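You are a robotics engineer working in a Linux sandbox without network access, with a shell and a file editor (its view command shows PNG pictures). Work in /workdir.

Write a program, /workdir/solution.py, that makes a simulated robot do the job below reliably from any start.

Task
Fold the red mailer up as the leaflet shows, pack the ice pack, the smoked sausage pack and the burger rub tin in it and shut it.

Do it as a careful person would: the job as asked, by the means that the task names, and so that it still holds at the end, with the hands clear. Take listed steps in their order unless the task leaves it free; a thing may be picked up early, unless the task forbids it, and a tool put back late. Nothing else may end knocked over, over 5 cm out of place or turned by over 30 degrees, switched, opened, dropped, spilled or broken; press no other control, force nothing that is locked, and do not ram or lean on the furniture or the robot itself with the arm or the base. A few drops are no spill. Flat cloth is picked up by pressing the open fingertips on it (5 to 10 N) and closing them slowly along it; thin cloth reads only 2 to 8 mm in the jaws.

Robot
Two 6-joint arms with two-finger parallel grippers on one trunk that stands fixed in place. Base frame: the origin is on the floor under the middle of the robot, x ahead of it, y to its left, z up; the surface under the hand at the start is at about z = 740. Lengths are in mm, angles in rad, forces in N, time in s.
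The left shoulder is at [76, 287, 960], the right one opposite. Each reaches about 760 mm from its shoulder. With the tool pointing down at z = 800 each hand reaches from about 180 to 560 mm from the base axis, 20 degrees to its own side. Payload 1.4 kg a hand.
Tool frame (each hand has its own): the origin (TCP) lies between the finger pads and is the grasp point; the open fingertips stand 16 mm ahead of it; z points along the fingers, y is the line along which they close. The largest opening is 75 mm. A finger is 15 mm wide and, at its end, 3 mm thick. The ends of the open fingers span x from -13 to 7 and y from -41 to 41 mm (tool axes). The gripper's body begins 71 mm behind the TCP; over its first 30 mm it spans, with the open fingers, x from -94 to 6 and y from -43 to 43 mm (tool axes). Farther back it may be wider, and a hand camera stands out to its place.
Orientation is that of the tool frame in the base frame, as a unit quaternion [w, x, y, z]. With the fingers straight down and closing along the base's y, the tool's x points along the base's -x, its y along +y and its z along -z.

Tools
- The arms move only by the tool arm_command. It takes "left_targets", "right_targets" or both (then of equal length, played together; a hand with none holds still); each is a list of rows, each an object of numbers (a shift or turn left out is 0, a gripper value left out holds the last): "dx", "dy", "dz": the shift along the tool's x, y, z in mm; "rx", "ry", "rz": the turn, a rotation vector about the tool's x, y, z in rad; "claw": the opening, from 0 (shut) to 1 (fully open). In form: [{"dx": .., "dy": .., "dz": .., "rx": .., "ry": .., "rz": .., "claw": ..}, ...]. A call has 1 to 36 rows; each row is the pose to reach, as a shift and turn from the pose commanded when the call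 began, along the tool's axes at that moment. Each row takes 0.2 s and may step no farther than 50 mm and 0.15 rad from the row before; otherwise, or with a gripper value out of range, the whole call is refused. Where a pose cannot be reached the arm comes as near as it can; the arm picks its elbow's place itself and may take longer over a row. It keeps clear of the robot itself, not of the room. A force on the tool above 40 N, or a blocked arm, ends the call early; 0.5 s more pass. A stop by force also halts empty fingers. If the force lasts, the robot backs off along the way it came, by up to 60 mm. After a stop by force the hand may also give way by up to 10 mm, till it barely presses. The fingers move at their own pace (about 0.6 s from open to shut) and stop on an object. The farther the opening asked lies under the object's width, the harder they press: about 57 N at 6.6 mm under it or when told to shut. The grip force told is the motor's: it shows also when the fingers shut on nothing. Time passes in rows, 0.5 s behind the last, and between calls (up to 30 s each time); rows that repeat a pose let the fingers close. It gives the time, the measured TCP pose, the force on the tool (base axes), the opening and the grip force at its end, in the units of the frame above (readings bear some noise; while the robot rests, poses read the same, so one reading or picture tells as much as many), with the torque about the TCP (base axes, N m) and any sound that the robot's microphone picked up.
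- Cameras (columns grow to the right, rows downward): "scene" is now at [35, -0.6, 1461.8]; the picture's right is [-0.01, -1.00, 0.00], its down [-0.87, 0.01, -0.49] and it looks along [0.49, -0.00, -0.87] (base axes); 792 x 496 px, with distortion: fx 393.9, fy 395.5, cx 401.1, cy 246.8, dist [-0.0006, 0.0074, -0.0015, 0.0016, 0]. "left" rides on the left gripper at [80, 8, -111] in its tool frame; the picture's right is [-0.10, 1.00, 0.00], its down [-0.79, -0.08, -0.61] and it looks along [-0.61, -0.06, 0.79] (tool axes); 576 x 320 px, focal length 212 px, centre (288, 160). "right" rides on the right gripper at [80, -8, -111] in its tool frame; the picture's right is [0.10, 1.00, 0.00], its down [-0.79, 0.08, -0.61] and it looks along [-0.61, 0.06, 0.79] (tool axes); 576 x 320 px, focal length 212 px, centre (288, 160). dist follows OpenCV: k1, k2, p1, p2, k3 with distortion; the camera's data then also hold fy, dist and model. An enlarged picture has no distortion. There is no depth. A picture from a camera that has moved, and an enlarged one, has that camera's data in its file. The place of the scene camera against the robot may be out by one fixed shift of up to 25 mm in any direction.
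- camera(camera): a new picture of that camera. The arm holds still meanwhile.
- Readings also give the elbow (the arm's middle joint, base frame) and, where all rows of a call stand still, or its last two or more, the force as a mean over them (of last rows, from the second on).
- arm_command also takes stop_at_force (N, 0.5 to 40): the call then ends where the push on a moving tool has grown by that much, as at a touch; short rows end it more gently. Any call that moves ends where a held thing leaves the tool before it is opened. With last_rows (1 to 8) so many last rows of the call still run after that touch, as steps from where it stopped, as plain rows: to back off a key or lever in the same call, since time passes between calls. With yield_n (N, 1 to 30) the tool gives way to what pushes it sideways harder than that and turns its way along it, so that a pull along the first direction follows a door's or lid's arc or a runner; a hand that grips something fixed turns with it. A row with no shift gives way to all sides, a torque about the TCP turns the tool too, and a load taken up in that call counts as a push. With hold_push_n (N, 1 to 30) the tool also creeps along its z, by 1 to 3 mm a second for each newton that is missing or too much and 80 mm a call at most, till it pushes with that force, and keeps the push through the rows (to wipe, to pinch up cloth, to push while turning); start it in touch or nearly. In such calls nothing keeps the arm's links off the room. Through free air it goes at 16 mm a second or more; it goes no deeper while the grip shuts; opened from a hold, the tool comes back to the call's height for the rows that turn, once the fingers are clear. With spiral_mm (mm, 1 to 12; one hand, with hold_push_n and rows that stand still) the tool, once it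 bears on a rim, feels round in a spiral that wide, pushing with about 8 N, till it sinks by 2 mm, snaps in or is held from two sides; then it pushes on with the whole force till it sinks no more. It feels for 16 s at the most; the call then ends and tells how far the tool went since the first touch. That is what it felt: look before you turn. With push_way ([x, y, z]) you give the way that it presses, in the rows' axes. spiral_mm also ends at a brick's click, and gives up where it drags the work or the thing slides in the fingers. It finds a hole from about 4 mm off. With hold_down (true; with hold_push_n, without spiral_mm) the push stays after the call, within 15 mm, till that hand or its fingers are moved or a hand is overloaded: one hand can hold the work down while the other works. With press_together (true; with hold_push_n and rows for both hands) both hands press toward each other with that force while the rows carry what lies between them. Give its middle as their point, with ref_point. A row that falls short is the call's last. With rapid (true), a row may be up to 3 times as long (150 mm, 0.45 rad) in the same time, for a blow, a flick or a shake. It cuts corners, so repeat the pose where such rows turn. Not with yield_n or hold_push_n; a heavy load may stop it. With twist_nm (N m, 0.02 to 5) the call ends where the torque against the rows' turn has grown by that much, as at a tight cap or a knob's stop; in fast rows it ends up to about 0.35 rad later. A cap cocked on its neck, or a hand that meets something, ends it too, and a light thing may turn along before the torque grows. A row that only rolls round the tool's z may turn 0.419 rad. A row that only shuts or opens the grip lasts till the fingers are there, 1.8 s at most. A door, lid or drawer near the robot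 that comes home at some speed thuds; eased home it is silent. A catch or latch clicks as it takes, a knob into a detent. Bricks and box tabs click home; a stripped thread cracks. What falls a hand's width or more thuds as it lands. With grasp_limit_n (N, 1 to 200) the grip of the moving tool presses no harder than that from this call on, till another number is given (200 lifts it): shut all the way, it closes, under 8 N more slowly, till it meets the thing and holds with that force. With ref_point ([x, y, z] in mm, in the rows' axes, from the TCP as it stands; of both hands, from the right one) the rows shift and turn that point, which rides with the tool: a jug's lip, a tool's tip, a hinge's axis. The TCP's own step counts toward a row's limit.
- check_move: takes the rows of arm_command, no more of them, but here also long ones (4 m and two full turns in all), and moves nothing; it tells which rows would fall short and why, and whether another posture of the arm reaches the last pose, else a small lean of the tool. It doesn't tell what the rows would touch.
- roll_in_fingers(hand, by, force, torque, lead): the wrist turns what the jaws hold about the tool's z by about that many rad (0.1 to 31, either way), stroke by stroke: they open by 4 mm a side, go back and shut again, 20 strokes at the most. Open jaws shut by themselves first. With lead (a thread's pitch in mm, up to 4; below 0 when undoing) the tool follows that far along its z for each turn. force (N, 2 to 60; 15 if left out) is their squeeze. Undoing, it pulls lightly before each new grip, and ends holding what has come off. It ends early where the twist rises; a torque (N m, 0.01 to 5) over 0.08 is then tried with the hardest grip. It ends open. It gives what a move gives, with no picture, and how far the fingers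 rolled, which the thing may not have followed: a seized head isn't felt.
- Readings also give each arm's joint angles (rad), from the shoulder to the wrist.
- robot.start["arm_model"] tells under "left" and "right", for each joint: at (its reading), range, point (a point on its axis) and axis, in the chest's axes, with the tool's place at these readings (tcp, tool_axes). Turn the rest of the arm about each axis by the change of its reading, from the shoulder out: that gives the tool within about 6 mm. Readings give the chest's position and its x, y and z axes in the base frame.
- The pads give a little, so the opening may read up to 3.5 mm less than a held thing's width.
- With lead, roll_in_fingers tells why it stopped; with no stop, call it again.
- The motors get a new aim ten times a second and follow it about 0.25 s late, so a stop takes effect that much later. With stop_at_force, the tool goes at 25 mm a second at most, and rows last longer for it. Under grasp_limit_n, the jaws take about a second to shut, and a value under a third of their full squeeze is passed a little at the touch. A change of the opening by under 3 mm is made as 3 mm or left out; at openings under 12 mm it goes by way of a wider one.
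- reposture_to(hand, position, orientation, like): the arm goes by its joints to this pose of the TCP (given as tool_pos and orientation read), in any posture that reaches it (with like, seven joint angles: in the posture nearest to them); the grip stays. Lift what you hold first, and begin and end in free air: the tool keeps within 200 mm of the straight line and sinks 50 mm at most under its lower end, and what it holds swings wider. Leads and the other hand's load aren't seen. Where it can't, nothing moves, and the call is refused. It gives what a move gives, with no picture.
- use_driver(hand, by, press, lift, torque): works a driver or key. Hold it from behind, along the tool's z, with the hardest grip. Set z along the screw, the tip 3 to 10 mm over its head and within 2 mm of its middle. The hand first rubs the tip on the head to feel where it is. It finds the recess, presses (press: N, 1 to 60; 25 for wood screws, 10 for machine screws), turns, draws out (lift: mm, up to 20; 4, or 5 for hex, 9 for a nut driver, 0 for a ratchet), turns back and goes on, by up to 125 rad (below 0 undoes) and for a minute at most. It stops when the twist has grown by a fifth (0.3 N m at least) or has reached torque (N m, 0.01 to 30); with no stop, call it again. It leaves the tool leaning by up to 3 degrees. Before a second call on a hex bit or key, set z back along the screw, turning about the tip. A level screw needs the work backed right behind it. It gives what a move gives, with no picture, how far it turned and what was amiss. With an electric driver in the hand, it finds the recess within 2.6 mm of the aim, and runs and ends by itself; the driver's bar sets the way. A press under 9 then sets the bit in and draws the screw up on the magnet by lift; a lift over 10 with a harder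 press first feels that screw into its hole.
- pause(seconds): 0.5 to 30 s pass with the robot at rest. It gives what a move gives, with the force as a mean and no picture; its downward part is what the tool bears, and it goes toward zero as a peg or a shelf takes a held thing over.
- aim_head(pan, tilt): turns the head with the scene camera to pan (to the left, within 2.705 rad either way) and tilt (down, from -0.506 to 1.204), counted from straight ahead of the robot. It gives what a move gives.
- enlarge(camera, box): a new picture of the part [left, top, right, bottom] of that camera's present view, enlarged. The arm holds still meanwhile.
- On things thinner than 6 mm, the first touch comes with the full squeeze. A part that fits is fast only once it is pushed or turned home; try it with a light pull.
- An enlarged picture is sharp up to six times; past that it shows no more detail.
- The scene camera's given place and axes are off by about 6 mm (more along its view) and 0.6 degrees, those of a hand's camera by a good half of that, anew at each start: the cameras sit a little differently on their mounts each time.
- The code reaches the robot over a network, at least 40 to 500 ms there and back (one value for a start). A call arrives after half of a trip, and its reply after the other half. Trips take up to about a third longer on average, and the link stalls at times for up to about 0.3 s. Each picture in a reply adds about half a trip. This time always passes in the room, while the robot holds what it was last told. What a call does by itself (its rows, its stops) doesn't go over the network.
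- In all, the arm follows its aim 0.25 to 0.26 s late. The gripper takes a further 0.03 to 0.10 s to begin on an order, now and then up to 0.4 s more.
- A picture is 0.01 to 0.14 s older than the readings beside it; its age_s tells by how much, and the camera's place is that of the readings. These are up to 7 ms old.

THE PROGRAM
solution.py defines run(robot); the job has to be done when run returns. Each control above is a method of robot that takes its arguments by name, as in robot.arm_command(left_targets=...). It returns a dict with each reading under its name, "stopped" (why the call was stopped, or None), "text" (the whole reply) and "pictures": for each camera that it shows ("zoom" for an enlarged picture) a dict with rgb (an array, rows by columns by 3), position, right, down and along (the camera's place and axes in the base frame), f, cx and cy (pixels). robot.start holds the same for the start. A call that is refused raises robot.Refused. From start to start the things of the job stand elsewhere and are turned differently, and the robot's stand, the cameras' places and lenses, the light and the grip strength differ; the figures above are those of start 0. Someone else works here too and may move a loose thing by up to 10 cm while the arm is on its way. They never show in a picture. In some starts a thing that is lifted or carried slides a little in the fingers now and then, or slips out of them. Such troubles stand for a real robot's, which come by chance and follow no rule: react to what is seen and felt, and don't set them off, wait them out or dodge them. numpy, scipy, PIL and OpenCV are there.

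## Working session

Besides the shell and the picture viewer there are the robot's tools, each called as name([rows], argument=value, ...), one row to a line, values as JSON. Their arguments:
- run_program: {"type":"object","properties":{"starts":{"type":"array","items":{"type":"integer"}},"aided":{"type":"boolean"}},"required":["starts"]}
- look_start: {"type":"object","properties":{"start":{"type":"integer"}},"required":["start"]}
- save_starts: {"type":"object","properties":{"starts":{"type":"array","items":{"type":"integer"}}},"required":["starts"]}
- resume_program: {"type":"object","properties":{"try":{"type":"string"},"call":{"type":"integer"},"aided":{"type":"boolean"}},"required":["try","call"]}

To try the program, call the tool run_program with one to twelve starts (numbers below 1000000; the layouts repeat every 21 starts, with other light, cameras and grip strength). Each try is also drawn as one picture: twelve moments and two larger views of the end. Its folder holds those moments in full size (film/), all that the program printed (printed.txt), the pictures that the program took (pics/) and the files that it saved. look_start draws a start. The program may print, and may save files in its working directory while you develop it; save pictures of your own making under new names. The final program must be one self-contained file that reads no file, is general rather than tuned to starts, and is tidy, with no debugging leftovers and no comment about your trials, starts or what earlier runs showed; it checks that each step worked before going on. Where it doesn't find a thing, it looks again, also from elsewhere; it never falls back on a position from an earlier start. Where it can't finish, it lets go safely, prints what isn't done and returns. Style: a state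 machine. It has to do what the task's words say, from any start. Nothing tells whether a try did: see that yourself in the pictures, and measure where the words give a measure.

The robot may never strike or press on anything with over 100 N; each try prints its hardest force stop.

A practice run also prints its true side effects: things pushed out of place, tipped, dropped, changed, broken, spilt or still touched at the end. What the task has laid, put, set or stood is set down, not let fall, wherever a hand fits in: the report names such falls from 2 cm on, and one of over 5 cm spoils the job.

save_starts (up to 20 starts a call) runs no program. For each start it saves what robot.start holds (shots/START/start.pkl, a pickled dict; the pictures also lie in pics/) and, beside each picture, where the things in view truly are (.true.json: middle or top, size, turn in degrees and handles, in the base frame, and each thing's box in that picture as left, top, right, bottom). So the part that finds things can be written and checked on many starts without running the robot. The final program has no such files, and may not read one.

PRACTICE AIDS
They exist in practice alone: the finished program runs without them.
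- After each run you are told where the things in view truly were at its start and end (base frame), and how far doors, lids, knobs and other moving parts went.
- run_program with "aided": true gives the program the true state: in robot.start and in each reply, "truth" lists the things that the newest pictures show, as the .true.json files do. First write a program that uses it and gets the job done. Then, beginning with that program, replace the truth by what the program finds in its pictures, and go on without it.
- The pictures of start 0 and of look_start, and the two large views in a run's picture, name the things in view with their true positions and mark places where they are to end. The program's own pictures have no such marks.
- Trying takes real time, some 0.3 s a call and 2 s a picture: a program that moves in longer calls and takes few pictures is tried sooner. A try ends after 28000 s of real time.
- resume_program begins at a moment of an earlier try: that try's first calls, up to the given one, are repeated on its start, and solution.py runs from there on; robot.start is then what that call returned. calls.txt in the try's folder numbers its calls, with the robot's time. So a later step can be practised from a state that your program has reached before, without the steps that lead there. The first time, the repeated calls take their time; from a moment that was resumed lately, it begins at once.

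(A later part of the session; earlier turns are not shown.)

```bash
cd /workdir; cat src/f_sight.py src/c_xitems.py src/c0_mailer.py dev/h3.py
```

```text
# ---------------------------------------------------------------- what the robot knows of the table

# Poses of the left hand from which its camera sees the blank: place, then pitch, roll and turn.
SURVEY = ((370, 240, 820, 5, -45, -85), (320, 200, 870, -30, -15, -125), (340, 0, 870, -45, -50, -115),
          (430, 60, 840, -50, -45, -65), (330, 110, 890, -35, -15, -30), (290, 110, 840, -30, -35, 55),
          (370, 40, 830, -50, 20, 45), (440, 20, 840, 5, -10, 20), (310, 210, 870, 20, -45, 35),
          (380, 80, 900, -10, -10, -40), (460, 30, 900, -25, 20, -120))
GAZES = ((0.0, 1.08), (0.4, 1.0), (-0.4, 1.0))
MIDDLE = vec(450, 0, TABLE)


class Mailer:
    """What is known of the mailer: its frame and the angles of its creases."""

    def __init__(self):
        self.pose = None
        self.angles = dict.fromkeys(CREASES, 0.0)

    def state(self):
        return np.r_[self.pose.p[:2], self.pose.yaw(), [self.angles[name] for name in CREASES]]

    def off(self, pose):
        """How far (mm, degrees) the mailer lies from a pose."""
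        return np.linalg.norm(self.pose.p - pose.p), abs(wrap(self.pose.yaw() - pose.yaw()))


class Sight:
    """Finds things with the cameras, and learns from the flat blank how the cameras and arms truly lie."""

    def __init__(self, body, mailer):
        self.body, self.mailer = body, mailer
        self.gaze = self.table_colour = None

    def aim_head(self, gaze):
        self.body.robot.aim_head(pan=gaze[0], tilt=gaze[1])
        return self.body.scene()

    def find_blank(self):
        body = self.body
        body.head_turn, body.head_shift = np.eye(3), np.zeros(3)
        for self.gaze in GAZES:
            blank, match = search_blank(self.aim_head(self.gaze))
            view = body.scene(blank(EDGE_POINTS))
            camera, _, count = fit_blank(view, blank)
            if match > 0.5 and count > 120:
                break
        else:
            return False
        turn = np.degrees(logm(camera.R @ view.pose.R.T)[2])
        level = Pose(view.pose.p * (1 - UP), rz(-turn)) * Pose(-camera.p * (1 - UP), np.eye(3))
        self.mailer.pose, camera = level * blank, level * camera
        body.head_shift, body.head_turn = camera.p - view.pose.p, view.pose.R.T @ camera.R
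        beside = view.at(camera).project(self.mailer.pose(EDGE_POINTS + 15 * EDGE_NORMALS))
        self.table_colour = np.nanmedian([sample(view.rgb[..., c].astype("f4"), beside) for c in range(3)], 1)
        body.scene()
        return True

    def calibrate(self, hand):
        """Look at the blank from many postures. Tells whether the sightings agree."""
        body, name, arm, shots = self.body, hand.name, self.body.arm[hand.name], []

        def sight(view, q, read):
            expected = arm.true_pose(q, read) * arm.true_mount(view.mount)
            camera, spread, count = fit_blank(view.at(expected), self.mailer.pose)
            if count > 50:
                arm.sightings.append((q, read, view.mount, camera, spread))

        arm.sightings, arm.tip_sightings = [], []
        for x, y, z, pitch, roll, turn in SURVEY:
            try:
                hand.move(Goal(hand.own(Pose([x, y, z], ry(pitch) @ rx(roll) @ rz(turn) @ DOWN)), 75), step=45, rest=1)
            except OutOfReach:
                continue
            shots.append((body.hand_view(name), body.joints(name), body.read(name)))
            sight(*shots[-1])
            body.recalibrate(name)
        hand.move(hand.own(Pose([350, 250, 950], ry(-12) @ DOWN)), hand.parking, step=45)
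        views = [shot[0] for shot in shots]
        tips = find_fingertips(views, views[0].mount) if views else None
        if tips is not None:
            arm.tip_sightings.append((views[0].at(None), views[0].mount, FINGERTIPS, tips))
        for _ in range(2):
            arm.sightings = []
            for shot in shots:
                sight(*shot)
            body.recalibrate(name)
        misses = [np.linalg.norm(seen.p - (arm.true_pose(q, read) * arm.true_mount(mount)).p)
                  for q, read, mount, seen, _ in arm.sightings]
        hand.note("misses %s" % np.round(misses, 1))
        return sum(miss < 4 for miss in misses) >= 7

    def recentre(self):
        """Shift the common frame to where the arms reckon their hands to be."""
        body = self.body
        shift = (1 - UP) * np.mean([read.p - arm.true_pose(q, read).p
                                    for arm in body.arm.values() for q, read, *_ in arm.sightings], 0)
        self.mailer.pose, body.head_shift = self.mailer.pose.shifted(shift), body.head_shift + shift
        for name, arm in body.arm.items():
            arm.terms[22:25] += shift
            body.goal[name].pose = body.goal[name].pose.shifted(shift)
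        body.scene()

    def look(self, expected=None, slack=1.0):
        """Measure the mailer anew. expected gives, for the creases that may have moved, a guess and its spread."""
        mailer = self.mailer
        guess, spread = mailer.state(), np.r_[vec(6, 6, 2) * slack, np.full(len(CREASES), 3.0)]
        for name, (angle, unsure) in (expected or {}).items():
            k = 3 + CREASES.index(name)
            guess[k], spread[k] = angle, unsure
        around = np.vstack(Shape(guess).outlines + [mailer.pose(rectangle(300, 420))])
        fit = MailerFit(self.body.scene(np.vstack([around + 30 * way for way in (U, -U, V, -V)])), self.table_colour)
        state, _ = fit.fit(guess, spread)
        if fit.agreement(state) < 0.93:
            wide = MailerFit(self.body.scene(), self.table_colour)
            guess = wide.search(guess)
            fit = MailerFit(self.body.scene(np.vstack(Shape(guess).outlines)), self.table_colour)
            state, _ = fit.fit(guess, np.maximum(spread, np.r_[8, 8, 3, np.full(len(CREASES), 8)]))
        mailer.pose = Pose([*state[:2], TABLE], rz(state[2]))
        mailer.angles.update(zip(CREASES, state[3:]))
        self.last = (fit, guess, spread, state)

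    def find(self, item):
        """Look for a thing all over the table, if need be with the head turned."""
        least = 0.85 if item.band else 0.65
        pose = item.search(self.body.scene(), self.table_colour, MIDDLE, (300, 680), least)
        if pose is None:
            for gaze in GAZES:
                pose = pose or item.search(self.aim_head(gaze), self.table_colour, MIDDLE, (330, 760), least)
            self.aim_head(self.gaze)
        item.pose = pose
        return pose is not None

    def find_below(self, hand, item):
        """The pose of a thing that the hand has come over, from the hand's camera."""
        pose = item.search(self.body.hand_view(hand.name), self.table_colour, item.pose.p, (60, 60), 0.5)
        if pose is not None and pose.R[:, 0] @ item.pose.R[:, 0] < 0:
            pose = pose * Pose(np.zeros(3), rz(180))
        return pose

    def colours(self, points):
        """The colours that the last whole picture has at these points."""
        view = self.body.whole
        pixels = view.project(points)
        return np.nan_to_num(np.stack([sample(view.rgb[..., c].astype("f4"), pixels) for c in range(3)], -1))

    def bare(self, points):
        colours = self.colours(points)
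        return is_table(colours, self.table_colour, 0.05) & (colours.sum(-1) < 1.3 * self.table_colour.sum())


# ---------------------------------------------------------------- the things to pack

def rectangle(length, width):
    return np.array([(a * length / 2, b * width / 2, 0) for a, b in ((1, 1), (-1, 1), (-1, -1), (1, -1))])


def filled(shape, corners):
    corners = np.round(np.clip(corners, -4000, 4000) * 16).astype("i4")
    return cv2.fillPoly(np.zeros(shape, "u1"), [corners], 1, shift=4).astype("f4")


class Item:
    """A thing to pack: its size, its colour, and the pose of the middle of its underside, with x along it."""

    height = 18.0

    def __init__(self, name, length, width, tint, level, band=0.0):
        self.name, self.length, self.width, self.band = name, length, width, band
        self.tint, self.level = vec(*tint), level
        self.pose = None

    def outline(self, pose=None, margin=0.0):
        return (pose or self.pose)(rectangle(self.length + 2 * margin, self.width + 2 * margin))

    def coloured(self, rgb, table_colour):
        """Where a picture has this thing's colour, be it paled by its white print."""
        tints, way = chroma(rgb) - chroma(table_colour), self.tint - chroma(table_colour)
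        share = tints @ way / (way @ way)
        aside = np.linalg.norm(tints - share[..., None] * way, axis=-1)
        return (share > 0.42) & (share < 1.4) & (aside < 0.08) & (rgb.sum(-1) > 50)

    def match(self, view, table_colour, middle, reach, cell, yaws):
        half = int(96 / cell)
        xs, ys = (np.arange(m - r - half * cell, m + r + half * cell + 1, cell) for m, r in zip(middle, reach))
        top = view.top_view(xs, ys, middle[2] + self.level)
        own = self.coloured(top, table_colour).astype("f4")
        bare = (is_table(top, table_colour, 0.06) | (redness(top) > 0.25)) * (1 - own)
        best = (None, -np.inf)
        for yaw in yaws:
            def patch(length, width):
                return filled((2 * half + 1,) * 2, (rectangle(length, width) @ rz(yaw).T)[:, 1::-1] / cell + half)

            whole, band = patch(self.length, self.width), patch(self.band, self.width) * (self.band > 0)
            ring = patch(self.length + 30, self.width + 30) - patch(self.length + 8, self.width + 8)
            body, band, ring, whole = (m / (m.sum() + 1) for m in (whole * (1 - band), band, ring, whole))
            match = (cv2.matchTemplate(own, body - ring - 0.5 * band, cv2.TM_CCORR)
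                     + cv2.matchTemplate(bare, 0.4 * (ring - whole), cv2.TM_CCORR))
            i, j = np.unravel_index(match.argmax(), match.shape)
            if match[i, j] > best[1]:
                best = (Pose([xs[i + half], ys[j + half], middle[2]], rz(yaw)), match[i, j])
        return best

    def search(self, view, table_colour, middle, reach, least):
        """The thing's pose, if it shows within reach (along x and y) of middle."""
        pose, _ = self.match(view, table_colour, middle, reach, 3.0, range(0, 180, 8))
        pose, self.score = self.match(view, table_colour, pose.p, (6, 6), 1.0, pose.yaw() + np.arange(-7.5, 8, 1.5))
        return pose if self.score > least else None


def make_items():
    return [Item("ice pack", 108, 55, (-0.18, 0.15), 10), Item("smoked sausage pack", 145, 45, (0.22, -0.03), 10, 48),
            Item("burger rub tin", 85, 54, (-0.25, -0.18), 16)]


# ---------------------------------------------------------------- the mailer
# Mailer frame: origin in the middle of the floor, on the table; U to the lid, V to the left.

U, V, UP = np.eye(3)
CARD = 2.8


class Panel:
    """A flat piece of the blank that hangs on its parent by a crease."""

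    def __init__(self, parent, hinge, out, outline):
        self.parent, self.hinge, self.out = parent, vec(*hinge, CARD / 2), out
        self.axis = np.cross(out, UP)
        self.outline = np.array([(u, v, CARD / 2) for u, v in outline], float)

    def turned(self, angle):
        R = expm(self.axis * np.radians(angle))
        return Pose(self.hinge - R @ self.hinge, R)


def make_panels():
    def both_sides(half):
        return half + [(u, -v) for u, v in half[::-1] if v]

    panels = {
        "floor": Panel(None, (0, 0), U, both_sides([(-66.5, 108.2), (66.5, 108.2)])),
        "front": Panel("floor", (-66.5, 0), -U, both_sides([(-123.5, 0), (-127, 8), (-134.1, 11), (-134.1, 105), (-66.5, 105)])),
        "back": Panel("floor", (66.5, 0), U, both_sides([(66.5, 105), (134.9, 105)])),
        "lid": Panel("back", (134.9, 0), U, both_sides([(134.9, 97.5), (264.2, 97.5)])),
        "tuck": Panel("lid", (264.2, 0), U, both_sides([(264.2, 92.1), (303.7, 92.1), (312.1, 90.4), (319.3, 85.6),
                                                        (324, 78.4), (325.7, 70)]))}
    ear = [(70, 105), (70, 163), (74.5, 167.2), (116.7, 167.2), (130, 142), (132.7, 105)]
    wing = [(137.8, 97.5), (139.5, 107.5), (146, 120), (159.5, 134.3), (174, 145.5), (192, 155.8), (236.8, 155.8),
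            (256.6, 97.5)]
    for hand, s in SIDE.items():
        for name, parent, outline in (
                ("front ear", "front", [(-u, v) for u, v in ear]),
                ("back ear", "back", ear),
                ("outer", "floor", [(-67.9, 108.2), (-67.9, 176.2), (67.9, 176.2), (67.9, 108.2)]),
                ("top", hand + " outer", [(-66, 176.2), (-66, 183.1), (66, 183.1), (66, 176.2)]),
                ("inner", hand + " top", [(-63.5, 183.1), (-60.4, 248.8), (60.4, 248.8), (63.5, 183.1)]),
                ("wing", "lid", wing)):
            panels[hand + " " + name] = Panel(parent, (0, s * outline[0][1]), s * V, [(u, s * v) for u, v in outline])
    return panels


PANELS = make_panels()


def panel_pose(name, angles):
    """Takes points of the flat blank to where that panel holds them, with the creases at these angles."""
    panel = PANELS[name]
    own = panel.turned(angles.get(name, 0.0))
    return own if panel.parent is None else panel_pose(panel.parent, angles) * own

import json, pickle, time, traceback, base64, zlib, sys
np.set_printoptions(precision=1, suppress=True, linewidth=220)
LOG = open('log.txt', 'w')
def say(*a): print(*a, file=LOG, flush=True)
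TN={'front':'front wall','back':'back wall','lid':'lid','tuck':'tuck flap'}
for _h in HANDS: TN.update({_h+' front ear':_h+' front ear',_h+' back ear':_h+' back ear',_h+' outer':_h+' outer wall',_h+' top':_h+' wall top',_h+' inner':_h+' inner wall',_h+' wing':_h+' lid wing'})
def short(n): return ''.join(w[0].upper() for w in n.split()[:-1])+n.split()[-1]
class Spy:
    def __init__(s, robot):
        s._r = robot; s.start = robot.start; s.Refused = robot.Refused; s.T = {}; s.n = 0; s.clock = 0; s.new={}; s.said={}; s.off=Pose(np.zeros(3),np.eye(3)); s.note(robot.start)
    def note(s, r):
        if r.get('truth'): s.new = {t['name'].replace('red mailer ', ''): t for t in r['truth']}; s.T.update(s.new)
        s.clock = r.get('clock', s.clock)
    def __getattr__(s, name):
        f = getattr(s._r, name)
        def g(**k):
            s.n += 1; r = f(**k); s.note(r)
            if r.get('stopped'): say('  STOP', s.n, r['stopped'].replace('stopped in row','').replace('the held thing left the tool; the commanded pose is now the measured one','LEFT'))
            extra = [l[:300] for l in r['text'].split('\n') if 'sound' in l or 'heard' in l or 'of reach' in l]
            if extra: say('  TEXT', s.n, ' '.join(extra)[:160])
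            return r
        return g
    def angles(s): return {k:s.T[t]['now'] for k,t in TN.items() if t in s.T}
    def box(s): m=s.T['red mailer']; return s.off*Pose([*m['centre'][:2],740],rz(m['yaw']+90))
    def item(s,name): t=s.T[name]; return s.off*Pose([*t['centre'][:2],740],rz(t['yaw']))
    def tab(s,h):
        a=s.angles()
        if h+' inner' not in a: return ''
        p=panel_pose(h+' inner',a)([35,SIDE[h]*252.5,1.4])
        return 'o%.1f t%.1f i%.1f tab %.1f,%.1f'%(a[h+' outer'],a[h+' top'],a[h+' inner'],abs(p[1]),p[2])
    def changes(s):
        if 'red mailer' not in s.T: return ''
        m=s.T['red mailer']; now={short(k):round(v) for k,v in s.angles().items()}; out=[]
            if abs(v-s.said.get(k,0))>=2: out.append('%s=%d'%(k,v)); s.said[k]=v
        b=s.box(); p=np.array([*b.p[:2],m['centre'][2]-740,b.yaw(),m.get('tilt') or 0])
        if np.abs(p-s.said.get('@',0)).max()>=1.5: out.append('@%d,%d,%d,%d t%d'%tuple(p)); s.said['@']=p
        for k in ('ice pack','smoked sausage pack','burger rub tin'):
            if k in s.T:
                t=s.T[k]; b=s.item(k); p=np.array([*b.p[:2],t['centre'][2]-740,b.yaw(),t.get('tilt') or 0])
                if np.abs(p-s.said.get(k,0)).max()>=2.5: out.append(k[:3]+'@%d,%d,%d,%d t%d'%tuple(p)); s.said[k]=p
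        return ' '.join(out)
def save(name, view): cv2.imwrite(name + '.jpg', view.rgb[..., ::-1], [cv2.IMWRITE_JPEG_QUALITY, 95])
def plain(o):
    if isinstance(o,dict): return {k:plain(v) for k,v in o.items() if k not in('robot','pictures','truth','last','sightings','tip_sightings','text') and not (k in('body','mailer') and 'flat_place' not in o) and not (k in HANDS and 'flat_place' in o)}
    if isinstance(o,(list,tuple)): return type(o)(plain(v) for v in o)
    if isinstance(o,View): return {'__c':'View',**plain(dict(o.__dict__,rgb=np.zeros_like(o.rgb) if o.rgb is not None else None))}
    if type(o).__name__ in globals() and hasattr(o,'__dict__') and not isinstance(o,Counter): return {'__c':type(o).__name__,**plain(o.__dict__)}
    return o
def unplain(o):
    if isinstance(o,dict):
        d={k:unplain(v) for k,v in o.items() if k!='__c'}
        if '__c' not in o: return d
        c=globals()[o['__c']]; r=c.__new__(c); r.__dict__.update(d); return r
    if isinstance(o,(list,tuple)): return type(o)(unplain(v) for v in o)
    return o
def fmt(v): return ','.join('%.0f'%a for a in v)
def hand_note(s,tag,at=TIP):
    b=s.body; M=s.mirror; g=M@s.mailer.pose.inv()(s.aimed()(M@at)); p=s.place(at)
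    say(b.robot.n,s.name[0],tag,'at',fmt(p),'err',fmt(p-g),'F',fmt(M@s.mailer.pose.R.T@b.reading[s.name+'_wrist_force']),'w%.0f/%.0f'%(s.width(),b.reading[s.name+'_grasp_force']),'|',b.robot.changes())
Hand.note=hand_note
_look=Sight.look
def look(s,expected=None,slack=1.0):
    r=s.body.robot; m=s.mailer; _look(s,expected,slack); fit,guess,spread,state=s.last; t=''
    true=None
    if 'red mailer' in r.T:
        b,a=r.box(),r.angles(); true=np.r_[b.p[:2],b.yaw(),[a.get(c,0) for c in CREASES]]; e=state-true; e[2]=wrap(e[2])
        t='d%.1f,%.1f,%.1f '%tuple(e[:3])+' '.join('%s%+.0f'%(short(c),e[3+k]) for k,c in enumerate(CREASES) if abs(e[3+k])>3.5)
    else: t=' '.join('%s=%d'%(short(c),m.angles[c]) for c in (expected or {}))+' @%s,%.0f'%(fmt(state[:2]),state[2])
    v=fit.view; save('%04d_scene'%r.n,v); pickle.dump(dict(pose=plain(v.pose),f=v.f,centre=v.centre,guess=guess,spread=spread,state=state,true=true,colour=s.table_colour,tilt=r.T.get('red mailer',{}).get('tilt')),open('%04d_scene.pkl'%r.n,'wb'))
    say(r.n,'look',t,'ag%.2f'%fit.agreement(state),'|',r.changes())
Sight.look=look
def _wrap_after(name):
    f=getattr(Sight,name)
    def g(s,*a):
        o=f(s,*a); r=s.body.robot
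        if 'red mailer' in r.T and s.mailer.pose is not None:
            r.off=Pose(np.zeros(3),np.eye(3)); r.off=s.mailer.pose*r.box().inv(); say(r.n,name,'off',r.off([400,0,0])-[400,0,0],'%.1f'%r.off.yaw())
        return o
    setattr(Sight,name,g)
_wrap_after('find_blank'); _wrap_after('recentre')
_search=Item.search
def search(s,view,colour,middle,reach,least):
    p=_search(s,view,colour,middle,reach,least); r=SPY[0]; t=''
    if p is not None and s.name in r.T: b=r.item(s.name); t='d%s,%.0f'%(fmt((p.p-b.p)[:2]),wrap(p.yaw()-b.yaw(),180))
    say(r.n,'search',s.name[:3],'%.2f'%s.score,t,'' if p is None else '@%s,%.0f'%(fmt(p.p[:2]),p.yaw()))
    save('%04d_%s'%(r.n,s.name[:3]),view); pickle.dump(dict(pose=plain(view.pose),f=view.f,centre=view.centre,colour=colour,middle=middle,true=plain(r.item(s.name)) if s.name in r.T else None),open('%04d_%s.pkl'%(r.n,s.name[:3]),'wb'))
    return p
Item.search=search
SPY=[None]
def run(robot):
    r=SPY[0]=Spy(robot)
    try:
        m=Machine(r)
        key=round(robot.start['clock'],2) if RESUME else None
        if RESUME:
            ds=[pickle.loads(zlib.decompress(base64.b64decode(x))) for x in RESUME]
            d=min(ds,key=lambda d:np.abs(np.r_[d['j']]-np.r_[robot.start['left_joint angles'],robot.start['right_joint angles']]).sum())
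    except Exception:
        if not RESUME: raise
        ds=[pickle.loads(zlib.decompress(base64.b64decode(x))) for x in RESUME]
        d=min(ds,key=lambda d:np.abs(np.r_[d['j']]-np.r_[robot.start['left_joint angles'],robot.start['right_joint angles']]).sum()); m=Machine.__new__(Machine); m.robot=r
    try:
        if RESUME:
            j=m.job=unplain(d['x']); j.body.robot=r; r.n,r.T,r.off=d['n'],d['T'],unplain(d['off']); r.changes(); j.left,j.right=j.hands
            for h in j.hands+[j.sight]: h.body,h.mailer=j.body,j.mailer
            order=list(STATES); m.to_do=order[order.index(FROM or d['next']):]; m.tries=Counter()
        k=0
        while m.to_do and m.to_do[0]!=UNTIL:
            st=m.to_do[0]; t0=time.process_time(); go=m.advance(); k+=1; ok=st not in m.to_do; b=m.job.body
            pickle.dump({'x':plain(m.job),'n':r.n,'T':r.T,'off':plain(r.off),'next':m.to_do and m.to_do[0],'j':list(b.reading['left_joint angles'])+list(b.reading['right_joint angles'])},open('ck%d.pk'%r.n,'wb'))
            say('==',st,'ok' if ok else 'FAILED','call',r.n,'t%.0f'%r.clock,'cpu%.0f'%(time.process_time()-t0))
            if not go: say('GAVE UP'); break
    except Exception: say('EXC',[l.strip()[-40:] for l in traceback.format_exc().split('\n') if 'line' in l][1:6],traceback.format_exc().split('\n')[-2][:400])
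_print=print
def print(*a,**k):
    if 'file' in k: _print(*a,**k)
    else: say('PRINT',*[str(x)[:400] for x in a])
```

```bash
cd /workdir; cat src/a_math.py | head -100; cat src/b_arm.py; cat tools/mk3.sh tools/sum.sh; cat dev/dry3.py
```

```text
from collections import Counter
from copy import copy
from itertools import product

import cv2
import numpy as np
from scipy.ndimage import gaussian_filter, map_coordinates
from scipy.spatial.transform import Rotation

TABLE = 740.0                 # height of the work top
HANDS = ("left", "right")
SIDE = {"left": 1, "right": -1}
DOWN = np.diag([-1.0, 1.0, -1.0])


# ---------------------------------------------------------------- rotations

def vec(*a):
    return np.array(a, float)


def unit(v):
    v = np.asarray(v, float)
    return v / np.linalg.norm(v)


def unit_rows(rows):
    return rows / (np.linalg.norm(rows, axis=-1, keepdims=True) + 1e-9)


def expm(w):
    return cv2.Rodrigues(np.asarray(w, float))[0]


def logm(R):
    return Rotation.from_matrix(R).as_rotvec()


def rx(deg):
    return expm([np.radians(deg), 0, 0])


def ry(deg):
    return expm([0, np.radians(deg), 0])


def rz(deg):
    return expm([0, 0, np.radians(deg)])


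def sind(deg):
    return np.sin(np.radians(deg))


def cosd(deg):
    return np.cos(np.radians(deg))


def wrap(deg, period=360.0):
    return (deg + period / 2) % period - period / 2


def quat_matrix(q):
    return Rotation.from_quat([q[1], q[2], q[3], q[0]]).as_matrix()


class Pose:
    """A rigid frame: place p and axes R."""

    def __init__(self, p, R):
        self.p, self.R = np.asarray(p, float), np.asarray(R, float)

    def __mul__(self, other):
        return Pose(self.p + self.R @ other.p, self.R @ other.R)

    def __call__(self, points):
        return np.asarray(points, float) @ self.R.T + self.p

    def inv(self):
        return Pose(-self.R.T @ self.p, self.R.T)

    def shifted(self, *d):
        return Pose(self.p + np.ravel(d), self.R)

    def moved(self, x):
        """Shifted by x[:3] and turned by x[3:] about its own origin, in the outer axes."""
        return Pose(self.p + x[:3], expm(x[3:]) @ self.R)

    def minus(self, other):
        return np.r_[self.p - other.p, logm(self.R @ other.R.T)]

    def yaw(self):
        return np.degrees(np.arctan2(self.R[1, 0], self.R[0, 0]))


# ---------------------------------------------------------------- arm model

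JOINTS = [0, 1, 3, 4, 5, 6]
MID_POSTURE = vec(0.5, 0.9, 1.3, 0.7, 1.57, 0.0)


class OutOfReach(Exception):
    pass


class Arm:
    """Kinematics of one arm, and a model of how far it lies from its readings."""

    # spread of the error terms: joint offsets, joint gains, sag, camera mount, base shift
    SPREAD = np.r_[np.radians([2, 4, 4, 4, 3, 3]), np.radians([2, 1.5, 1.5, 1, 1, 1]),
                   np.radians([0.3, 0.4, 0.6, 0.6]), [3, 3, 3], np.radians([0.4] * 3), [18, 18, 3]]
    PLAY = np.radians([0.15, 0.12, 0.15, 0.25, 0.3, 0.3])
    STIFFNESS = vec(80, 80, 80, 10, 10, 10) * 1000      # N mm for each rad
    STRETCHED = np.radians(28)                          # the elbow's angle near full stretch

    def __init__(self, name, start):
        model, chest = start["arm_model"][name], np.array(start["chest position"])
        self.name = name
        self.q0 = np.array(model["at"])[JOINTS]
        self.limits = np.array(model["range"])[JOINTS] + np.radians([1.5, -1.5])
        self.points = np.array(model["point"])[JOINTS] + chest
        self.axes = np.array([unit(a) for a in np.array(model["axis"])[JOINTS]])
        self.tool0 = Pose(np.array(model["tcp"]) + chest,
                          Rotation.from_matrix(np.array(model["tool_axes"]).T).as_matrix())
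        self.base = self.points[0]
        self.terms = np.zeros(len(self.SPREAD))
        self.sightings = []
        self.tip_sightings = []

    def chain(self, q):
        R, t, axes, points = np.eye(3), np.zeros(3), [], []
        for axis, point, turn in zip(self.axes, self.points, q - self.q0):
            axes.append(R @ axis)
            points.append(R @ point + t)
            r = expm(axis * turn)
            t, R = t + R @ (point - r @ point), R @ r
        return Pose(t, R) * self.tool0, np.array(axes), np.array(points)

    def fk(self, q):
        return self.chain(q)[0]

    def jacobian(self, q, at=None):
        tool, axes, points = self.chain(q)
        at = tool.p if at is None else at
        return tool, np.vstack([np.cross(axes, at - points).T, axes.T])

    def ik(self, goal, q, limits):
        """Joint angles for a pose, and by how much they miss it. At a joint's limit the tool's turn gives way."""
        weight, q = vec(1, 1, 1, 40, 40, 40), np.clip(q, *limits.T)
        for _ in range(60):
            tool, J = self.jacobian(q)
            miss = np.r_[goal.p - tool.p, cv2.Rodrigues(goal.R @ tool.R.T)[0].ravel()]
            J = J * weight[:, None]
            for _ in range(2):
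                step = np.linalg.solve(J.T @ J + 4 * np.eye(6), J.T @ (miss * weight))
                stuck = (q <= limits[:, 0]) & (step < 0) | (q >= limits[:, 1]) & (step > 0)
                if not stuck.any():
                    break
                J = J * ~stuck
            if np.abs(step).max() < 1e-4:
                break
            q = np.clip(q + step * min(1.0, 0.3 / np.abs(step).max()), *limits.T)
        return q, miss

    def features(self, q):
        """The joints' errors are features(q) @ terms[:16]."""
        tool, axes, points = self.chain(q)
        masses = [(1.0, (points[1] + points[2]) / 2, 2), (1.0, (points[2] + points[3]) / 2, 3),
                  (0.4, points[4], 4), (0.4, points[5], 5), (0.6, tool([-35, 0, -85]), 6)]
        load = [sum(0.0098 * m * (axes[j][1] * (c - points[j])[0] - axes[j][0] * (c - points[j])[1])
                    for m, c, last in masses if j < last) for j in range(6)]
        return np.hstack([np.eye(6), np.diag(q - MID_POSTURE), np.diag(load)[:, 1:5]])

    def true_pose(self, q, read):
        """Where the tool really is, given the joint angles and the pose that it reads."""
        real = self.fk(q + self.features(q) @ self.terms[:16])
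        return (real * self.fk(q).inv() * read).shifted(self.terms[22:25])

    def aim(self, goal, q, wrench):
        """The pose to command, with its joint angles, so that the tool gets to goal and pushes with wrench."""
        real = q + self.features(q) @ self.terms[:16]
        for _ in range(2):
            lead = wrench @ self.jacobian(real)[1] / self.STIFFNESS - self.features(q) @ self.terms[:16]
            limits = self.limits - lead[:, None]
            limits[2, 0] = max(limits[2, 0], self.STRETCHED)
            real, miss = self.ik(goal.shifted(-self.terms[22:25]), real, limits)
            q = real + lead
        if np.linalg.norm(miss[:3]) > 2.5 or np.linalg.norm(miss[3:]) > np.radians(14):
            raise OutOfReach("the %s arm does not reach so far" % self.name)
        self.given = np.degrees(np.linalg.norm(miss[3:]))
        return self.fk(q), q

    def true_mount(self, mount):
        return mount.moved(self.terms[16:22])

    def calibrate(self):
        """Fit the error terms to the camera poses and the fingertips that were seen."""
        for round_ in range(5):
            A, b = np.diag(self.SPREAD ** -2.0), -self.terms / self.SPREAD ** 2
            for q, read, mount, seen, spread in self.sightings:
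                tool, F = self.true_pose(q, read), self.features(q)
                camera = tool * self.true_mount(mount)
                J = self.jacobian(q + F @ self.terms[:16], camera.p - self.terms[22:25])[1]
                H = np.hstack([J @ F, np.kron(np.eye(2), tool.R), np.eye(6)[:, :3]])
                W = np.linalg.inv(spread + (J * self.PLAY ** 2) @ J.T)
                miss = seen.minus(camera)
                if round_ > 1:
                    W = W / (1 + miss @ W @ miss / 15)
                A, b = A + H.T @ W @ H, b + H.T @ W @ miss
            for lens, mount, tips, pixels in self.tip_sightings:
                def project(x):
                    return lens.at(mount.moved(x)).project(tips).ravel()
                H = np.zeros((pixels.size, len(b)))
                H[:, 16:22] = slopes(project, self.terms[16:22], [0.1] * 3 + [1e-3] * 3)
                A, b = A + H.T @ H / 0.5, b + H.T @ (pixels.ravel() - project(self.terms[16:22])) / 0.5
            self.terms = self.terms + np.linalg.solve(A, b)


def slopes(f, x, steps):
    base = f(x)
    return np.stack([(f(x + h * e) - base) / h for h, e in zip(steps, np.eye(len(x)))], 1)
#!/bin/bash
# mk3.sh UNTIL_STATE [-r "RUNDIR:CALL ..." [FROM_STATE]]
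cd /workdir; U=$1; shift; R="RESUME=None"; F=""
if [ "$1" = -r ]; then R=$(python3 -c "
import glob,base64,zlib,sys
print('RESUME=',[base64.b64encode(zlib.compress(open(glob.glob('runs/%s*/ck%s.pk'%tuple(a.split(':')))[0],'rb').read())) for a in '$2'.split()])"); F=$3; fi
(cat $(ls src/*.py | LC_ALL=C sort) dev/h3.py $X; echo "UNTIL='$U'; FROM='$F'"; echo "$R") > solution.py; python3 -m py_compile solution.py
#!/bin/bash
# sum.sh RUN : one line per start: failed states and the last one
cd /workdir; for d in runs/$1_*; do echo "${d#runs/}: $(grep -E '^(==.*FAILED|GAVE|EXC|PRINT)' $d/log.txt | sed -e 's/^== //' -e 's/ FAILED call / F@/' -e 's/ t[0-9]* cpu[0-9]*//' | cut -c1-${2:-200} | tr '\n' ';') last: $(grep '^==' $d/log.txt | tail -1 | cut -c4-)"; done
# offline dry run: python3 dev/dry3.py "x y yaw,..." first_state until_state [start numbers of run 057 for calibration]
import sys,pickle,glob,os
os.chdir('/tmp'); W='/workdir/'
for f in sorted(glob.glob(W+'src/*.py'))+[W+'dev/coll.py',W+'dev/chk.py']: exec(compile(open(f).read(),f[9:],'exec'))
import traceback
RAD=np.array([45,45,45,40,30,14,12,15,8,7,8,5,5.])
START=pickle.load(open(W+'shots/5/start.pkl','rb'))
class Dummy:
    n=0;clock=0;T={};start=START;Refused=KeyboardInterrupt
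    def tab(s,h): return ''
    def __getattr__(s,k): return lambda **a: {'text':''}
_B=Body
def true_q(a,pose,q): return a.ik(pose.shifted(-a.terms[22:25]),q,a.limits+np.radians([-12,12]))[0]
class Body(_B):
    def __init__(s,r):
        _B.__init__(s,r); s.worst={}; s.rows=0; s.calls=0
    def pose(s,h): return s.goal[h].pose if hasattr(s,'goal') else _B.pose(s,h)
    def joints(s,h): return s.posture[h] if hasattr(s,'goal') else _B.joints(s,h)
    def width(s,h): return s.goal[h].width if hasattr(s,'goal') else 75
    def scene(s,*a): pass
    def note(s,k,v,info):
        if v<s.worst.get(k,(1e9,))[0]: s.worst[k]=(v,info)
    def send(s,rows,o):
        n=len(next(iter(rows.values()))); s.rows+=n; s.calls+=1; s.reading=dict(s.reading,text='heard: click',stopped=None)
        if J.state.startswith('lock'): s.clicks+=1
        for i in range(n):
            for h,r in rows.items(): s.command[h],s.posture[h],s.goal[h]=r[i]
            C={h:caps(s.arm[h],s.posture[h],s.goal[h].width/75) for h in HANDS}
            d=segdist(C['left'],C['right'])-RAD[:,None]-RAD; k=d.argmin(); s.note('arms',d.min(),NAMES[k//13]+'/'+NAMES[k%13])
            for h in rows:
                a,q=s.arm[h],s.posture[h]; lim=a.limits.copy(); lim[2,0]=np.radians(25)
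                m=np.degrees(np.minimum(q-lim[:,0],lim[:,1]-q)); s.note('joint',m.min(),h[0]+str(m.argmin()+1))
                P=C[h][2:,0,None]+(C[h][2:,1]-C[h][2:,0])[:,None]*np.linspace(0,1,5)[:,None]
                d=np.hypot(np.maximum(P[...,0]-165,0),np.maximum(np.abs(P[...,2]-833)-36,0)).min(1)-RAD[2:]; s.note('body',d.min(),h[0]+NAMES[2+d.argmin()])
                G=caps(a,true_q(a,s.goal[h].pose,q),s.goal[h].width/75); d=G[:9,:,2].min(1)-RAD[:9]-740; s.note('table',d.min(),h[0]+NAMES[d.argmin()])
                y=s.goal[h].width/2+24; d=s.goal[h].pose(np.array([[a_,b_*y,c_] for a_,c_ in((6,-60),(-95,-55),(-55,-35)) for b_ in(1,-1)]))[:,2].min()-740; s.note('table',d,h[0]+'knuckle')
                if LEAFON and h=='left':
                    for k,l in LEAF.items(): d,n_=leaf_dist(G,l); s.note('L%d'%k,d-10,n_)
                if WATCH:
                    s.note('armlid',arm_clear(a,q,J.mailer.pose,J.mailer.angles),h[0])
                    for nme,(d,part) in clear(J.mailer.pose.inv()*s.goal[h].pose,s.goal[h].width,J.mailer.angles).items():
                        if nme!='table' and any(w in nme for w in WATCH): s.note(short(nme),d,h[0]+part)
        return True
_aim=Arm.aim
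def aim(s,*a):
    o=_aim(s,*a)
    if s.given>1 and J and not J.probing: J.body.note('given',-s.given,s.name[0])
    return o
Arm.aim=aim
_reaches=Body.reaches
def reaches(s,*a):
    J.probing=True; o=_reaches(s,*a); J.probing=False; return o
Body.reaches=reaches
LEAF={14:(626,395,-105),18:(590,462,-83),7:(620,483,-107),8:(688,397,-102)}; LEAFON=os.environ.get('LEAF')
def leaf_dist(K,l):
    F=Pose([l[0],l[1],740],rz(l[2]+90))*Pose([-96,0,0],ry(-63))
    P=F.inv()(K[:,0,None]+(K[:,1]-K[:,0])[:,None]*np.linspace(0,1,8)[:,None])
    d=np.linalg.norm(P-np.clip(P,[0,-210,-3],[297,210,0]),axis=-1).min(1)-RAD; return d.min(),NAMES[d.argmin()]
WATCH=os.environ.get('WATCH','').split(',') if os.environ.get('WATCH') else []
SLACK=float(os.environ.get('SLACK',6))
def rep(tag):
    b=J.body; lim={'arms':30,'body':10,'joint':2,'table':15,'given':-3}
    t=' '.join('%s=%d(%s)%s'%(k,v,i,'!!' if v<lim.get(k,0) else '') for k,(v,i) in b.worst.items() if v<lim.get(k,0)+SLACK)
    if t: print('  ',J.state,':',tag,t)
    b.worst={}
Hand.note=lambda s,tag,*a: rep(s.name[0]+' '+tag)
Hand.holds=lambda s,w: True
AFTER={'lift_front':{'front':22},'grip_front':{'front':70},'crease_back':{'back':24},'stand_front':{'front':88},'raise_back':{'back':58,'right wing':18},'clamp':{'back':90}}
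for h in HANDS: AFTER['lift_side '+h]={h+' inner':22}; AFTER['raise_side '+h]={h+' inner':50,h+' outer':53}; AFTER['turn_wing '+h]={h+' wing':47}; AFTER['press_wing '+h]={h+' wing':98}; AFTER['front_ear '+h]={h+' front ear':86}; AFTER['back_ear '+h]={h+' back ear':86}
AFTER['flatten_wing right']={'right wing':0}; AFTER['fold_tuck']={'tuck':78}; AFTER['lower_lid']={'lid':50}; AFTER['shut']={'lid':76,'tuck':100}; AFTER['press_home']={'lid':91}
def look(s,expected=None,slack=1):
    rep('look')
    for k,(v,_) in (expected or {}).items(): s.mailer.angles[k]=AFTER.get(J.state,{}).get(k,v)
Sight.look=look
IT={'ice pack':(523,-243,84),'smoked sausage pack':(309,390,0),'burger rub tin':(394,-354,-58)}
def find(s,i): i.pose=i.pose or Pose([*IT[i.name][:2],740],rz(IT[i.name][2])); i.score=1; return True
Sight.find=find; Sight.find_below=lambda s,h,i:i.pose; Sight.bare=lambda s,p:np.ones(len(p),bool); Job.in_box=lambda s,i:i.pose
J=None
def dry(pose,first,until,terms=None):
    global J
    m=Machine(Dummy()); J=m.job; J.state=''; J.probing=False
    if terms:
        for h in HANDS: J.body.arm[h].terms=np.array(terms[h]); J.body.recal=None; J.body.goal[h].pose=J.body.arm[h].true_pose(J.body.posture[h],J.body.command[h])
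    J.mailer.pose=Pose([pose[0],pose[1],740],rz(pose[2])); J.flat_place=FLAT_PLACES[int(os.environ.get('FP',0))]; J.body.move(45,left=J.left.parking,right=J.right.parking); J.body.worst={}; order=list(STATES)
    for i,st in enumerate(order[:order.index(until) if until in order else None]):
        if i>=order.index(first):
            J.state=st; r0=J.body.rows
            try:
                subjects = dict(zip(HANDS + ("ice", "sausage", "tin"), J.hands + J.items)); step,*words=st.split()
                ok=getattr(J,step)(*[subjects[w] for w in words]); rep('end')
                if not ok: print('  FALSE',st)
            except OutOfReach as e: print('  FAIL',st,e,[l.strip()[-40:] for l in traceback.format_exc().split('\n') if 'src/' in l][:2]); break
        J.mailer.angles.update(AFTER.get(st,{}))
    print('  rows',J.body.rows,'calls',J.body.calls)
if __name__=='__main__':
    TERMS=pickle.load(open(W+'dev/terms.pkl','rb')) if len(sys.argv)>4 else {}
    for s in sys.argv[4:] or [None]:
        for pose in sys.argv[1].split(','):
            print('box',pose,'cal',s); dry([float(a) for a in pose.split()],sys.argv[2],sys.argv[3],s and TERMS[int(s)])
```

```bash
cd /workdir; cat src/c_wfit.py; cat runs/060*/log.txt | cut -c1-200 | head -70
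```

```text
# ---------------------------------------------------------------- the mailer in a picture

CREASES = list(PANELS)[1:]
BOUNDS = np.array([[p.outline[:, :2].min(0), p.outline[:, :2].max(0)] for p in PANELS.values()])


def rim_samples():
    """Points round every panel: the panel's number, the point, the way out of the panel, and whether it is a cut edge."""
    outlines, rows = [p.outline[:, :2].astype("f4") for p in PANELS.values()], []
    for k, panel in enumerate(PANELS.values()):
        hand = np.sign(cv2.contourArea(outlines[k], True))
        for a, b in zip(panel.outline, np.roll(panel.outline, -1, 0)):
            length = np.linalg.norm(b - a)
            for t in np.linspace(2.5, length - 2.5, int(length / 6)):
                point, out = a + unit(b - a) * t, hand * np.cross(unit(b - a), UP)
                beyond = tuple(map(float, (point + 0.8 * out)[:2]))
                if not (abs(point[1]) > 248 and 18 < abs(point[0]) < 53):
                    rows.append((k, point, out, all(cv2.pointPolygonTest(o, beyond, False) < 0 for o in outlines)))
    return map(np.array, zip(*rows))


RIM_PANEL, RIM_POINTS, RIM_OUT, RIM_CUT = rim_samples()


class Shape:
    """The mailer in one state: its x, y and yaw, then the angles of its creases."""

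    def __init__(self, state):
        frames = {"floor": Pose([*state[:2], TABLE], rz(state[2]))}
        for name, angle in zip(CREASES, state[3:]):
            frames[name] = frames[PANELS[name].parent] * PANELS[name].turned(angle)
        self.outlines = [frames[name](panel.outline) for name, panel in PANELS.items()]
        self.R, self.p = np.array([f.R for f in frames.values()]), np.array([f.p for f in frames.values()])
        R = self.R[RIM_PANEL]
        self.points = np.einsum("nij,nj->ni", R, RIM_POINTS) + self.p[RIM_PANEL]
        self.outs, self.faces = np.einsum("nij,nj->ni", R, RIM_OUT), R[:, :, 2]

    def mask(self, view, shrink=1):
        mask = np.zeros([n // shrink for n in view.rgb.shape[:2]], "u1")
        for outline in self.outlines:
            corners = np.clip((view.project(outline) + 0.5) / shrink - 0.5, -4000, 4000)
            cv2.fillPoly(mask, [np.round(corners * 16).astype("i4")], 1, shift=4)
        return mask

    def cut_faces(self, eye):
        """Which of the rim's points lie on a cut face that is turned to the eye, with no panel in between."""
        rays = eye - self.points
        facing = RIM_CUT & ((rays * self.outs).sum(1) > 0.3 * np.linalg.norm(rays, axis=1))
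        starts = (self.points[facing] - self.p[:, None]) @ self.R - UP * CARD / 2
        ways = unit_rows(rays[facing]) @ self.R
        reach = -starts[..., 2] / (ways[..., 2] + 1e-9)
        hits = (starts + ways * reach[..., None])[..., :2]
        facing[facing] = ~((reach > 1.5) & (hits > BOUNDS[:, :1]).all(2) & (hits < BOUNDS[:, 1:]).all(2)).any(0)
        return facing


def chroma(rgb):
    rgb = rgb.astype("f4")
    return (rgb[..., [0, 2]] - rgb[..., 1:2]) / (rgb.sum(-1, keepdims=True) + 10)


def is_table(rgb, colour, tolerance=0.04):
    return (np.linalg.norm(chroma(rgb) - chroma(colour), axis=-1) < tolerance) & (rgb.sum(-1) > 0.35 * colour.sum())


class MailerFit:
    """Fits the mailer's state to a picture, by its outline on the table and by its tan cut edges."""

    def __init__(self, view, table_colour):
        self.view = view
        smooth = cv2.GaussianBlur(view.rgb.astype("f4"), (0, 0), 1.0)
        self.card, self.table = redness(smooth) > 0.2, is_table(smooth, table_colour)
        self.vote = cv2.resize(self.card.astype("f4") - self.table, None, fx=0.5, fy=0.5, interpolation=cv2.INTER_AREA)
        self.vote = self.vote[:len(smooth) // 2, :smooth.shape[1] // 2]
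        self.red = cv2.GaussianBlur(view.rgb[..., 0].astype("f4") - view.rgb[..., 1], (0, 0), 0.6)
        ratio = smooth[..., 1] / (smooth[..., 0] + 5)
        inside = cv2.morphologyEx(self.card.astype("u1"), cv2.MORPH_CLOSE, np.ones((9, 9), "u1"))
        self.tan = np.clip(cv2.morphologyEx(ratio, cv2.MORPH_TOPHAT, np.ones((9, 9), "u1")), 0, 0.4) * inside
        self.tan_near = np.minimum(cv2.GaussianBlur(self.tan, (0, 0), 3) / 0.12, 1)

    def score(self, state):
        shape = Shape(state)
        cuts = self.view.project(shape.points[shape.cut_faces(self.view.pose.p)])
        return 4 * (shape.mask(self.view, 2) * self.vote).sum() + 50 * np.nansum(sample(self.tan_near, cuts))

    def agreement(self, state):
        """The share of card among the card and table that are seen where this state has the mailer."""
        votes = self.vote[Shape(state).mask(self.view, 2) > 0]
        return (votes > 0.5).sum() / ((np.abs(votes) > 0.5).sum() + 1)

    def scan(self, state, guess, spread, k, values):
        trials = [np.where(np.arange(len(state)) == k, value, state) for value in values]
        return max(trials, key=lambda s: self.score(s) - 40 * ((s[k] - guess[k]) / spread[k]) ** 2)

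    def search(self, state):
        """The best pose within a hand's length of this state's."""
        for steps in ((20, 20, 10), (7, 7, 3)):
            count = 6 if steps[0] > 10 else 2
            shifts = product(range(-count, count + 1), range(-count, count + 1), range(-3, 4))
            trials = [np.r_[state[:3] + vec(*shift) * steps, state[3:]] for shift in shifts]
            state = max(trials, key=lambda trial: (Shape(trial).mask(self.view, 2) * self.vote).sum())
        return state

    def edges(self, state, reach):
        """The rim's points that are seen, where they are seen, and the picture's direction across each."""
        shape, view = Shape(state), self.view
        pixels = view.project(shape.points)
        along = view.project(shape.points + np.cross(shape.faces, shape.outs)) - pixels
        across = unit_rows(along[:, ::-1] * [1, -1])
        across *= np.sign(((view.project(shape.points + shape.outs) - pixels) * across).sum(1))[:, None]
        half = np.abs(((view.project(shape.points + shape.faces * CARD / 2) - pixels) * across).sum(1))
        mask = shape.mask(view).astype("f4")
        covered = np.array([sample(mask, pixels + across * d) > 0.2 for d in (-7, 5, 8)])
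        cut = shape.cut_faces(view.pose.p)
        steps = np.arange(-reach - 5, reach + 5.01, 0.5)
        line, rows = pixels[:, None] + across[:, None] * steps[:, None], np.arange(len(pixels))
        card, table, red = (np.nan_to_num(sample(image.astype("f4"), line)) for image in (self.card, self.table, self.red))
        tan = np.nan_to_num(sum(sample(self.tan, line + along[:, None] * t) for t in (-3, -1.5, 0, 1.5, 3)) / 5)
        outline = ~covered[1] & ~covered[2]
        profile = np.where(outline[:, None], -np.gradient(red, axis=1) / 40, tan)
        inner, outer = np.roll(card, 10, 1), np.roll(np.where(outline[:, None], table, card), -10, 1)
        k = 10 + (profile * (inner > 0.5) * (outer > 0.5) * (1 - 0.3 * (steps / steps[-1]) ** 2))[:, 10:-10].argmax(1)
        good = ((outline | cut & covered.all(0)) & (np.linalg.norm(along, axis=1) > 0.3)
                & (profile[rows, k] > 0.08) & (inner[rows, k] > 0.5) & (outer[rows, k] > 0.5))
        window = k[:, None] + np.arange(-5, 6)
        weights = np.maximum(profile[rows[:, None], window], 0) ** 2 + 1e-9
        offset = (weights * steps[window]).sum(1) / weights.sum(1) - np.where(outline & ~cut, half, 0)
        return good, (pixels + across * offset[:, None])[good], across[good]

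    def refine(self, state, guess, spread, reaches):
        for reach in reaches:
            good, found, across = self.edges(state, reach)

            def misses(x):
                return ((self.view.project(Shape(x).points[good]) - found) * across).sum(1)

            J = slopes(misses, state, np.full(len(state), 0.05))
            for _ in range(3):
                miss = misses(state)
                weight = 0.4 / (1 + (miss / max(0.8, reach / 3)) ** 2)
                A = J.T @ (J * weight[:, None]) + np.diag(spread ** -2.0)
                state = state - np.linalg.solve(A, J.T @ (weight * miss) + (state - guess) / spread ** 2)
        return state, np.sqrt(np.diag(np.linalg.inv(A)))

    def fit(self, guess, spread):
        """The best state near the guess, and how unsure each of its numbers still is."""
        loose = [k for k in range(3, len(guess)) if spread[k] > 4]
        state = guess
        for round_ in range(2):
            for k in (0, 1, 2):
                state = self.scan(state, guess, spread, k, state[k] + np.arange(-3, 4) * spread[k] / (2 + 3 * round_))
            for k in loose:
                values = guess[k] + np.arange(-2.5 * spread[k], 2.5 * spread[k], 3)
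                state = self.scan(state, guess, spread, k, values[(values > -10) & (values < 175)])
        return self.refine(state, guess, spread, (8, 5, 3, 2))
405 r roll at 12,99,106 err -0,-1,0 F -1,1,-0 w75/0 | Router=79 Rtop=2 Rinner=51
407 r roll at 8,78,95 err -4,1,-2 F -2,2,1 w75/0 | RBear=90 Router=87 Rtop=5 Rinner=62
409 r roll at 7,73,80 err -5,5,-4 F 4,-1,2 w75/0 | Rtop=9 Rinner=81
411 r roll at 8,72,67 err -4,6,-2 F -1,-0,4 w75/0 | Rinner=97
413 r roll at 17,68,63 err 5,-1,8 F 0,-1,4 w75/0 | Rinner=99
415 r roll at 24,67,61 err 12,-8,15 F -2,2,7 w75/0 | 
417 r squeeze at 36,87,53 err 16,-16,21 F 0,-2,6 w52/0 | Rinner=106
419 r squeeze at 37,91,40 err 17,-13,18 F 1,-2,4 w40/1 | Router=90 Rinner=126
421 r squeeze at 35,95,34 err 15,-10,16 F -0,0,4 w28/0 | RFear=94 RBear=92 Rtop=12 Rinner=138
423 r squeeze at 35,98,33 err 15,-7,15 F 1,0,5 w21/8 | RFear=90 RBear=90 Rtop=23 Rinner=136
== roll_side right ok call 423 t458 cpu0
  STOP 425  6 (right hand): the force on the tool passed its limit at 40 N (the readings are from after the stop); the commanded pose is now the measured one
427 r press 8 0 o90.4 t32.3 i130.8 tab 84.3,8.7 at -28,101,82 err -1,0,-1 F -0,-1,-1 w21/2 | Rtop=32 Rinner=131
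  STOP 429  3 (right hand): LEFT
431 r jaws o90.4 t44.1 i125.7 tab 91.1,5.9 at -26,102,83 err -0,-0,-0 F 0,0,-1 w16/2 | Rtop=44 Rinner=126 @389,0,2,2 t0
  STOP 433  3 (right hand): LEFT
  STOP 435  4 (right hand): LEFT
435 r jaws o90.4 t51.6 i122.8 tab 96.0,4.5 at -25,104,84 err 0,0,0 F 0,0,-1 w12/3 | Rtop=52 Rinner=123 @392,0,3,2 t1
437 r jaws o90.4 t54.7 i122.6 tab 99.3,4.0 at -25,104,84 err -0,0,-0 F -0,1,-0 w10/6 | Rtop=55
439 r press 16 0 o90.4 t59.3 i119.7 tab 101.0,3.5 at -29,104,76 err 3,-1,3 F -1,0,16 w9/2 | Rtop=59 Rinner=120 @390,0,2,2 t0
  STOP 441  3 (right hand): LEFT
443 r press 24 0 o90.3 t60.7 i118.7 tab 101.4,3.3 at -25,102,80 err -1,-1,-1 F -1,1,3 w10/2 | Rtop=61 @393,1,3,2 t1
445 r press 30 0 o90.0 t70.7 i109.3 tab 101.7,2.3 at -33,103,68 err -1,-2,-5 F 4,-2,22 w9/2 | Rtop=71 Rinner=109
447 r press 30 0 o89.9 t74.1 i106.0 tab 101.7,1.9 at -33,103,68 err -1,-2,-5 F 4,-2,23 w9/2 | LFear=87 Rtop=74 Rinner=106 @391,1,2,3 t0
449 r wait o89.7 t79.3 i101.0 tab 101.8,1.3 at -33,103,68 err -1,-2,-5 F 4,-2,23 w10/2 | Rtop=79 Rinner=101
  TEXT 451 heard: click, click
451 r wait o89.7 t80.2 i100.1 tab 101.8,1.2 at -33,103,68 err -1,-2,-5 F 4,-1,23 w10/2 | 
== lock_side right ok call 451 t488 cpu0
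```

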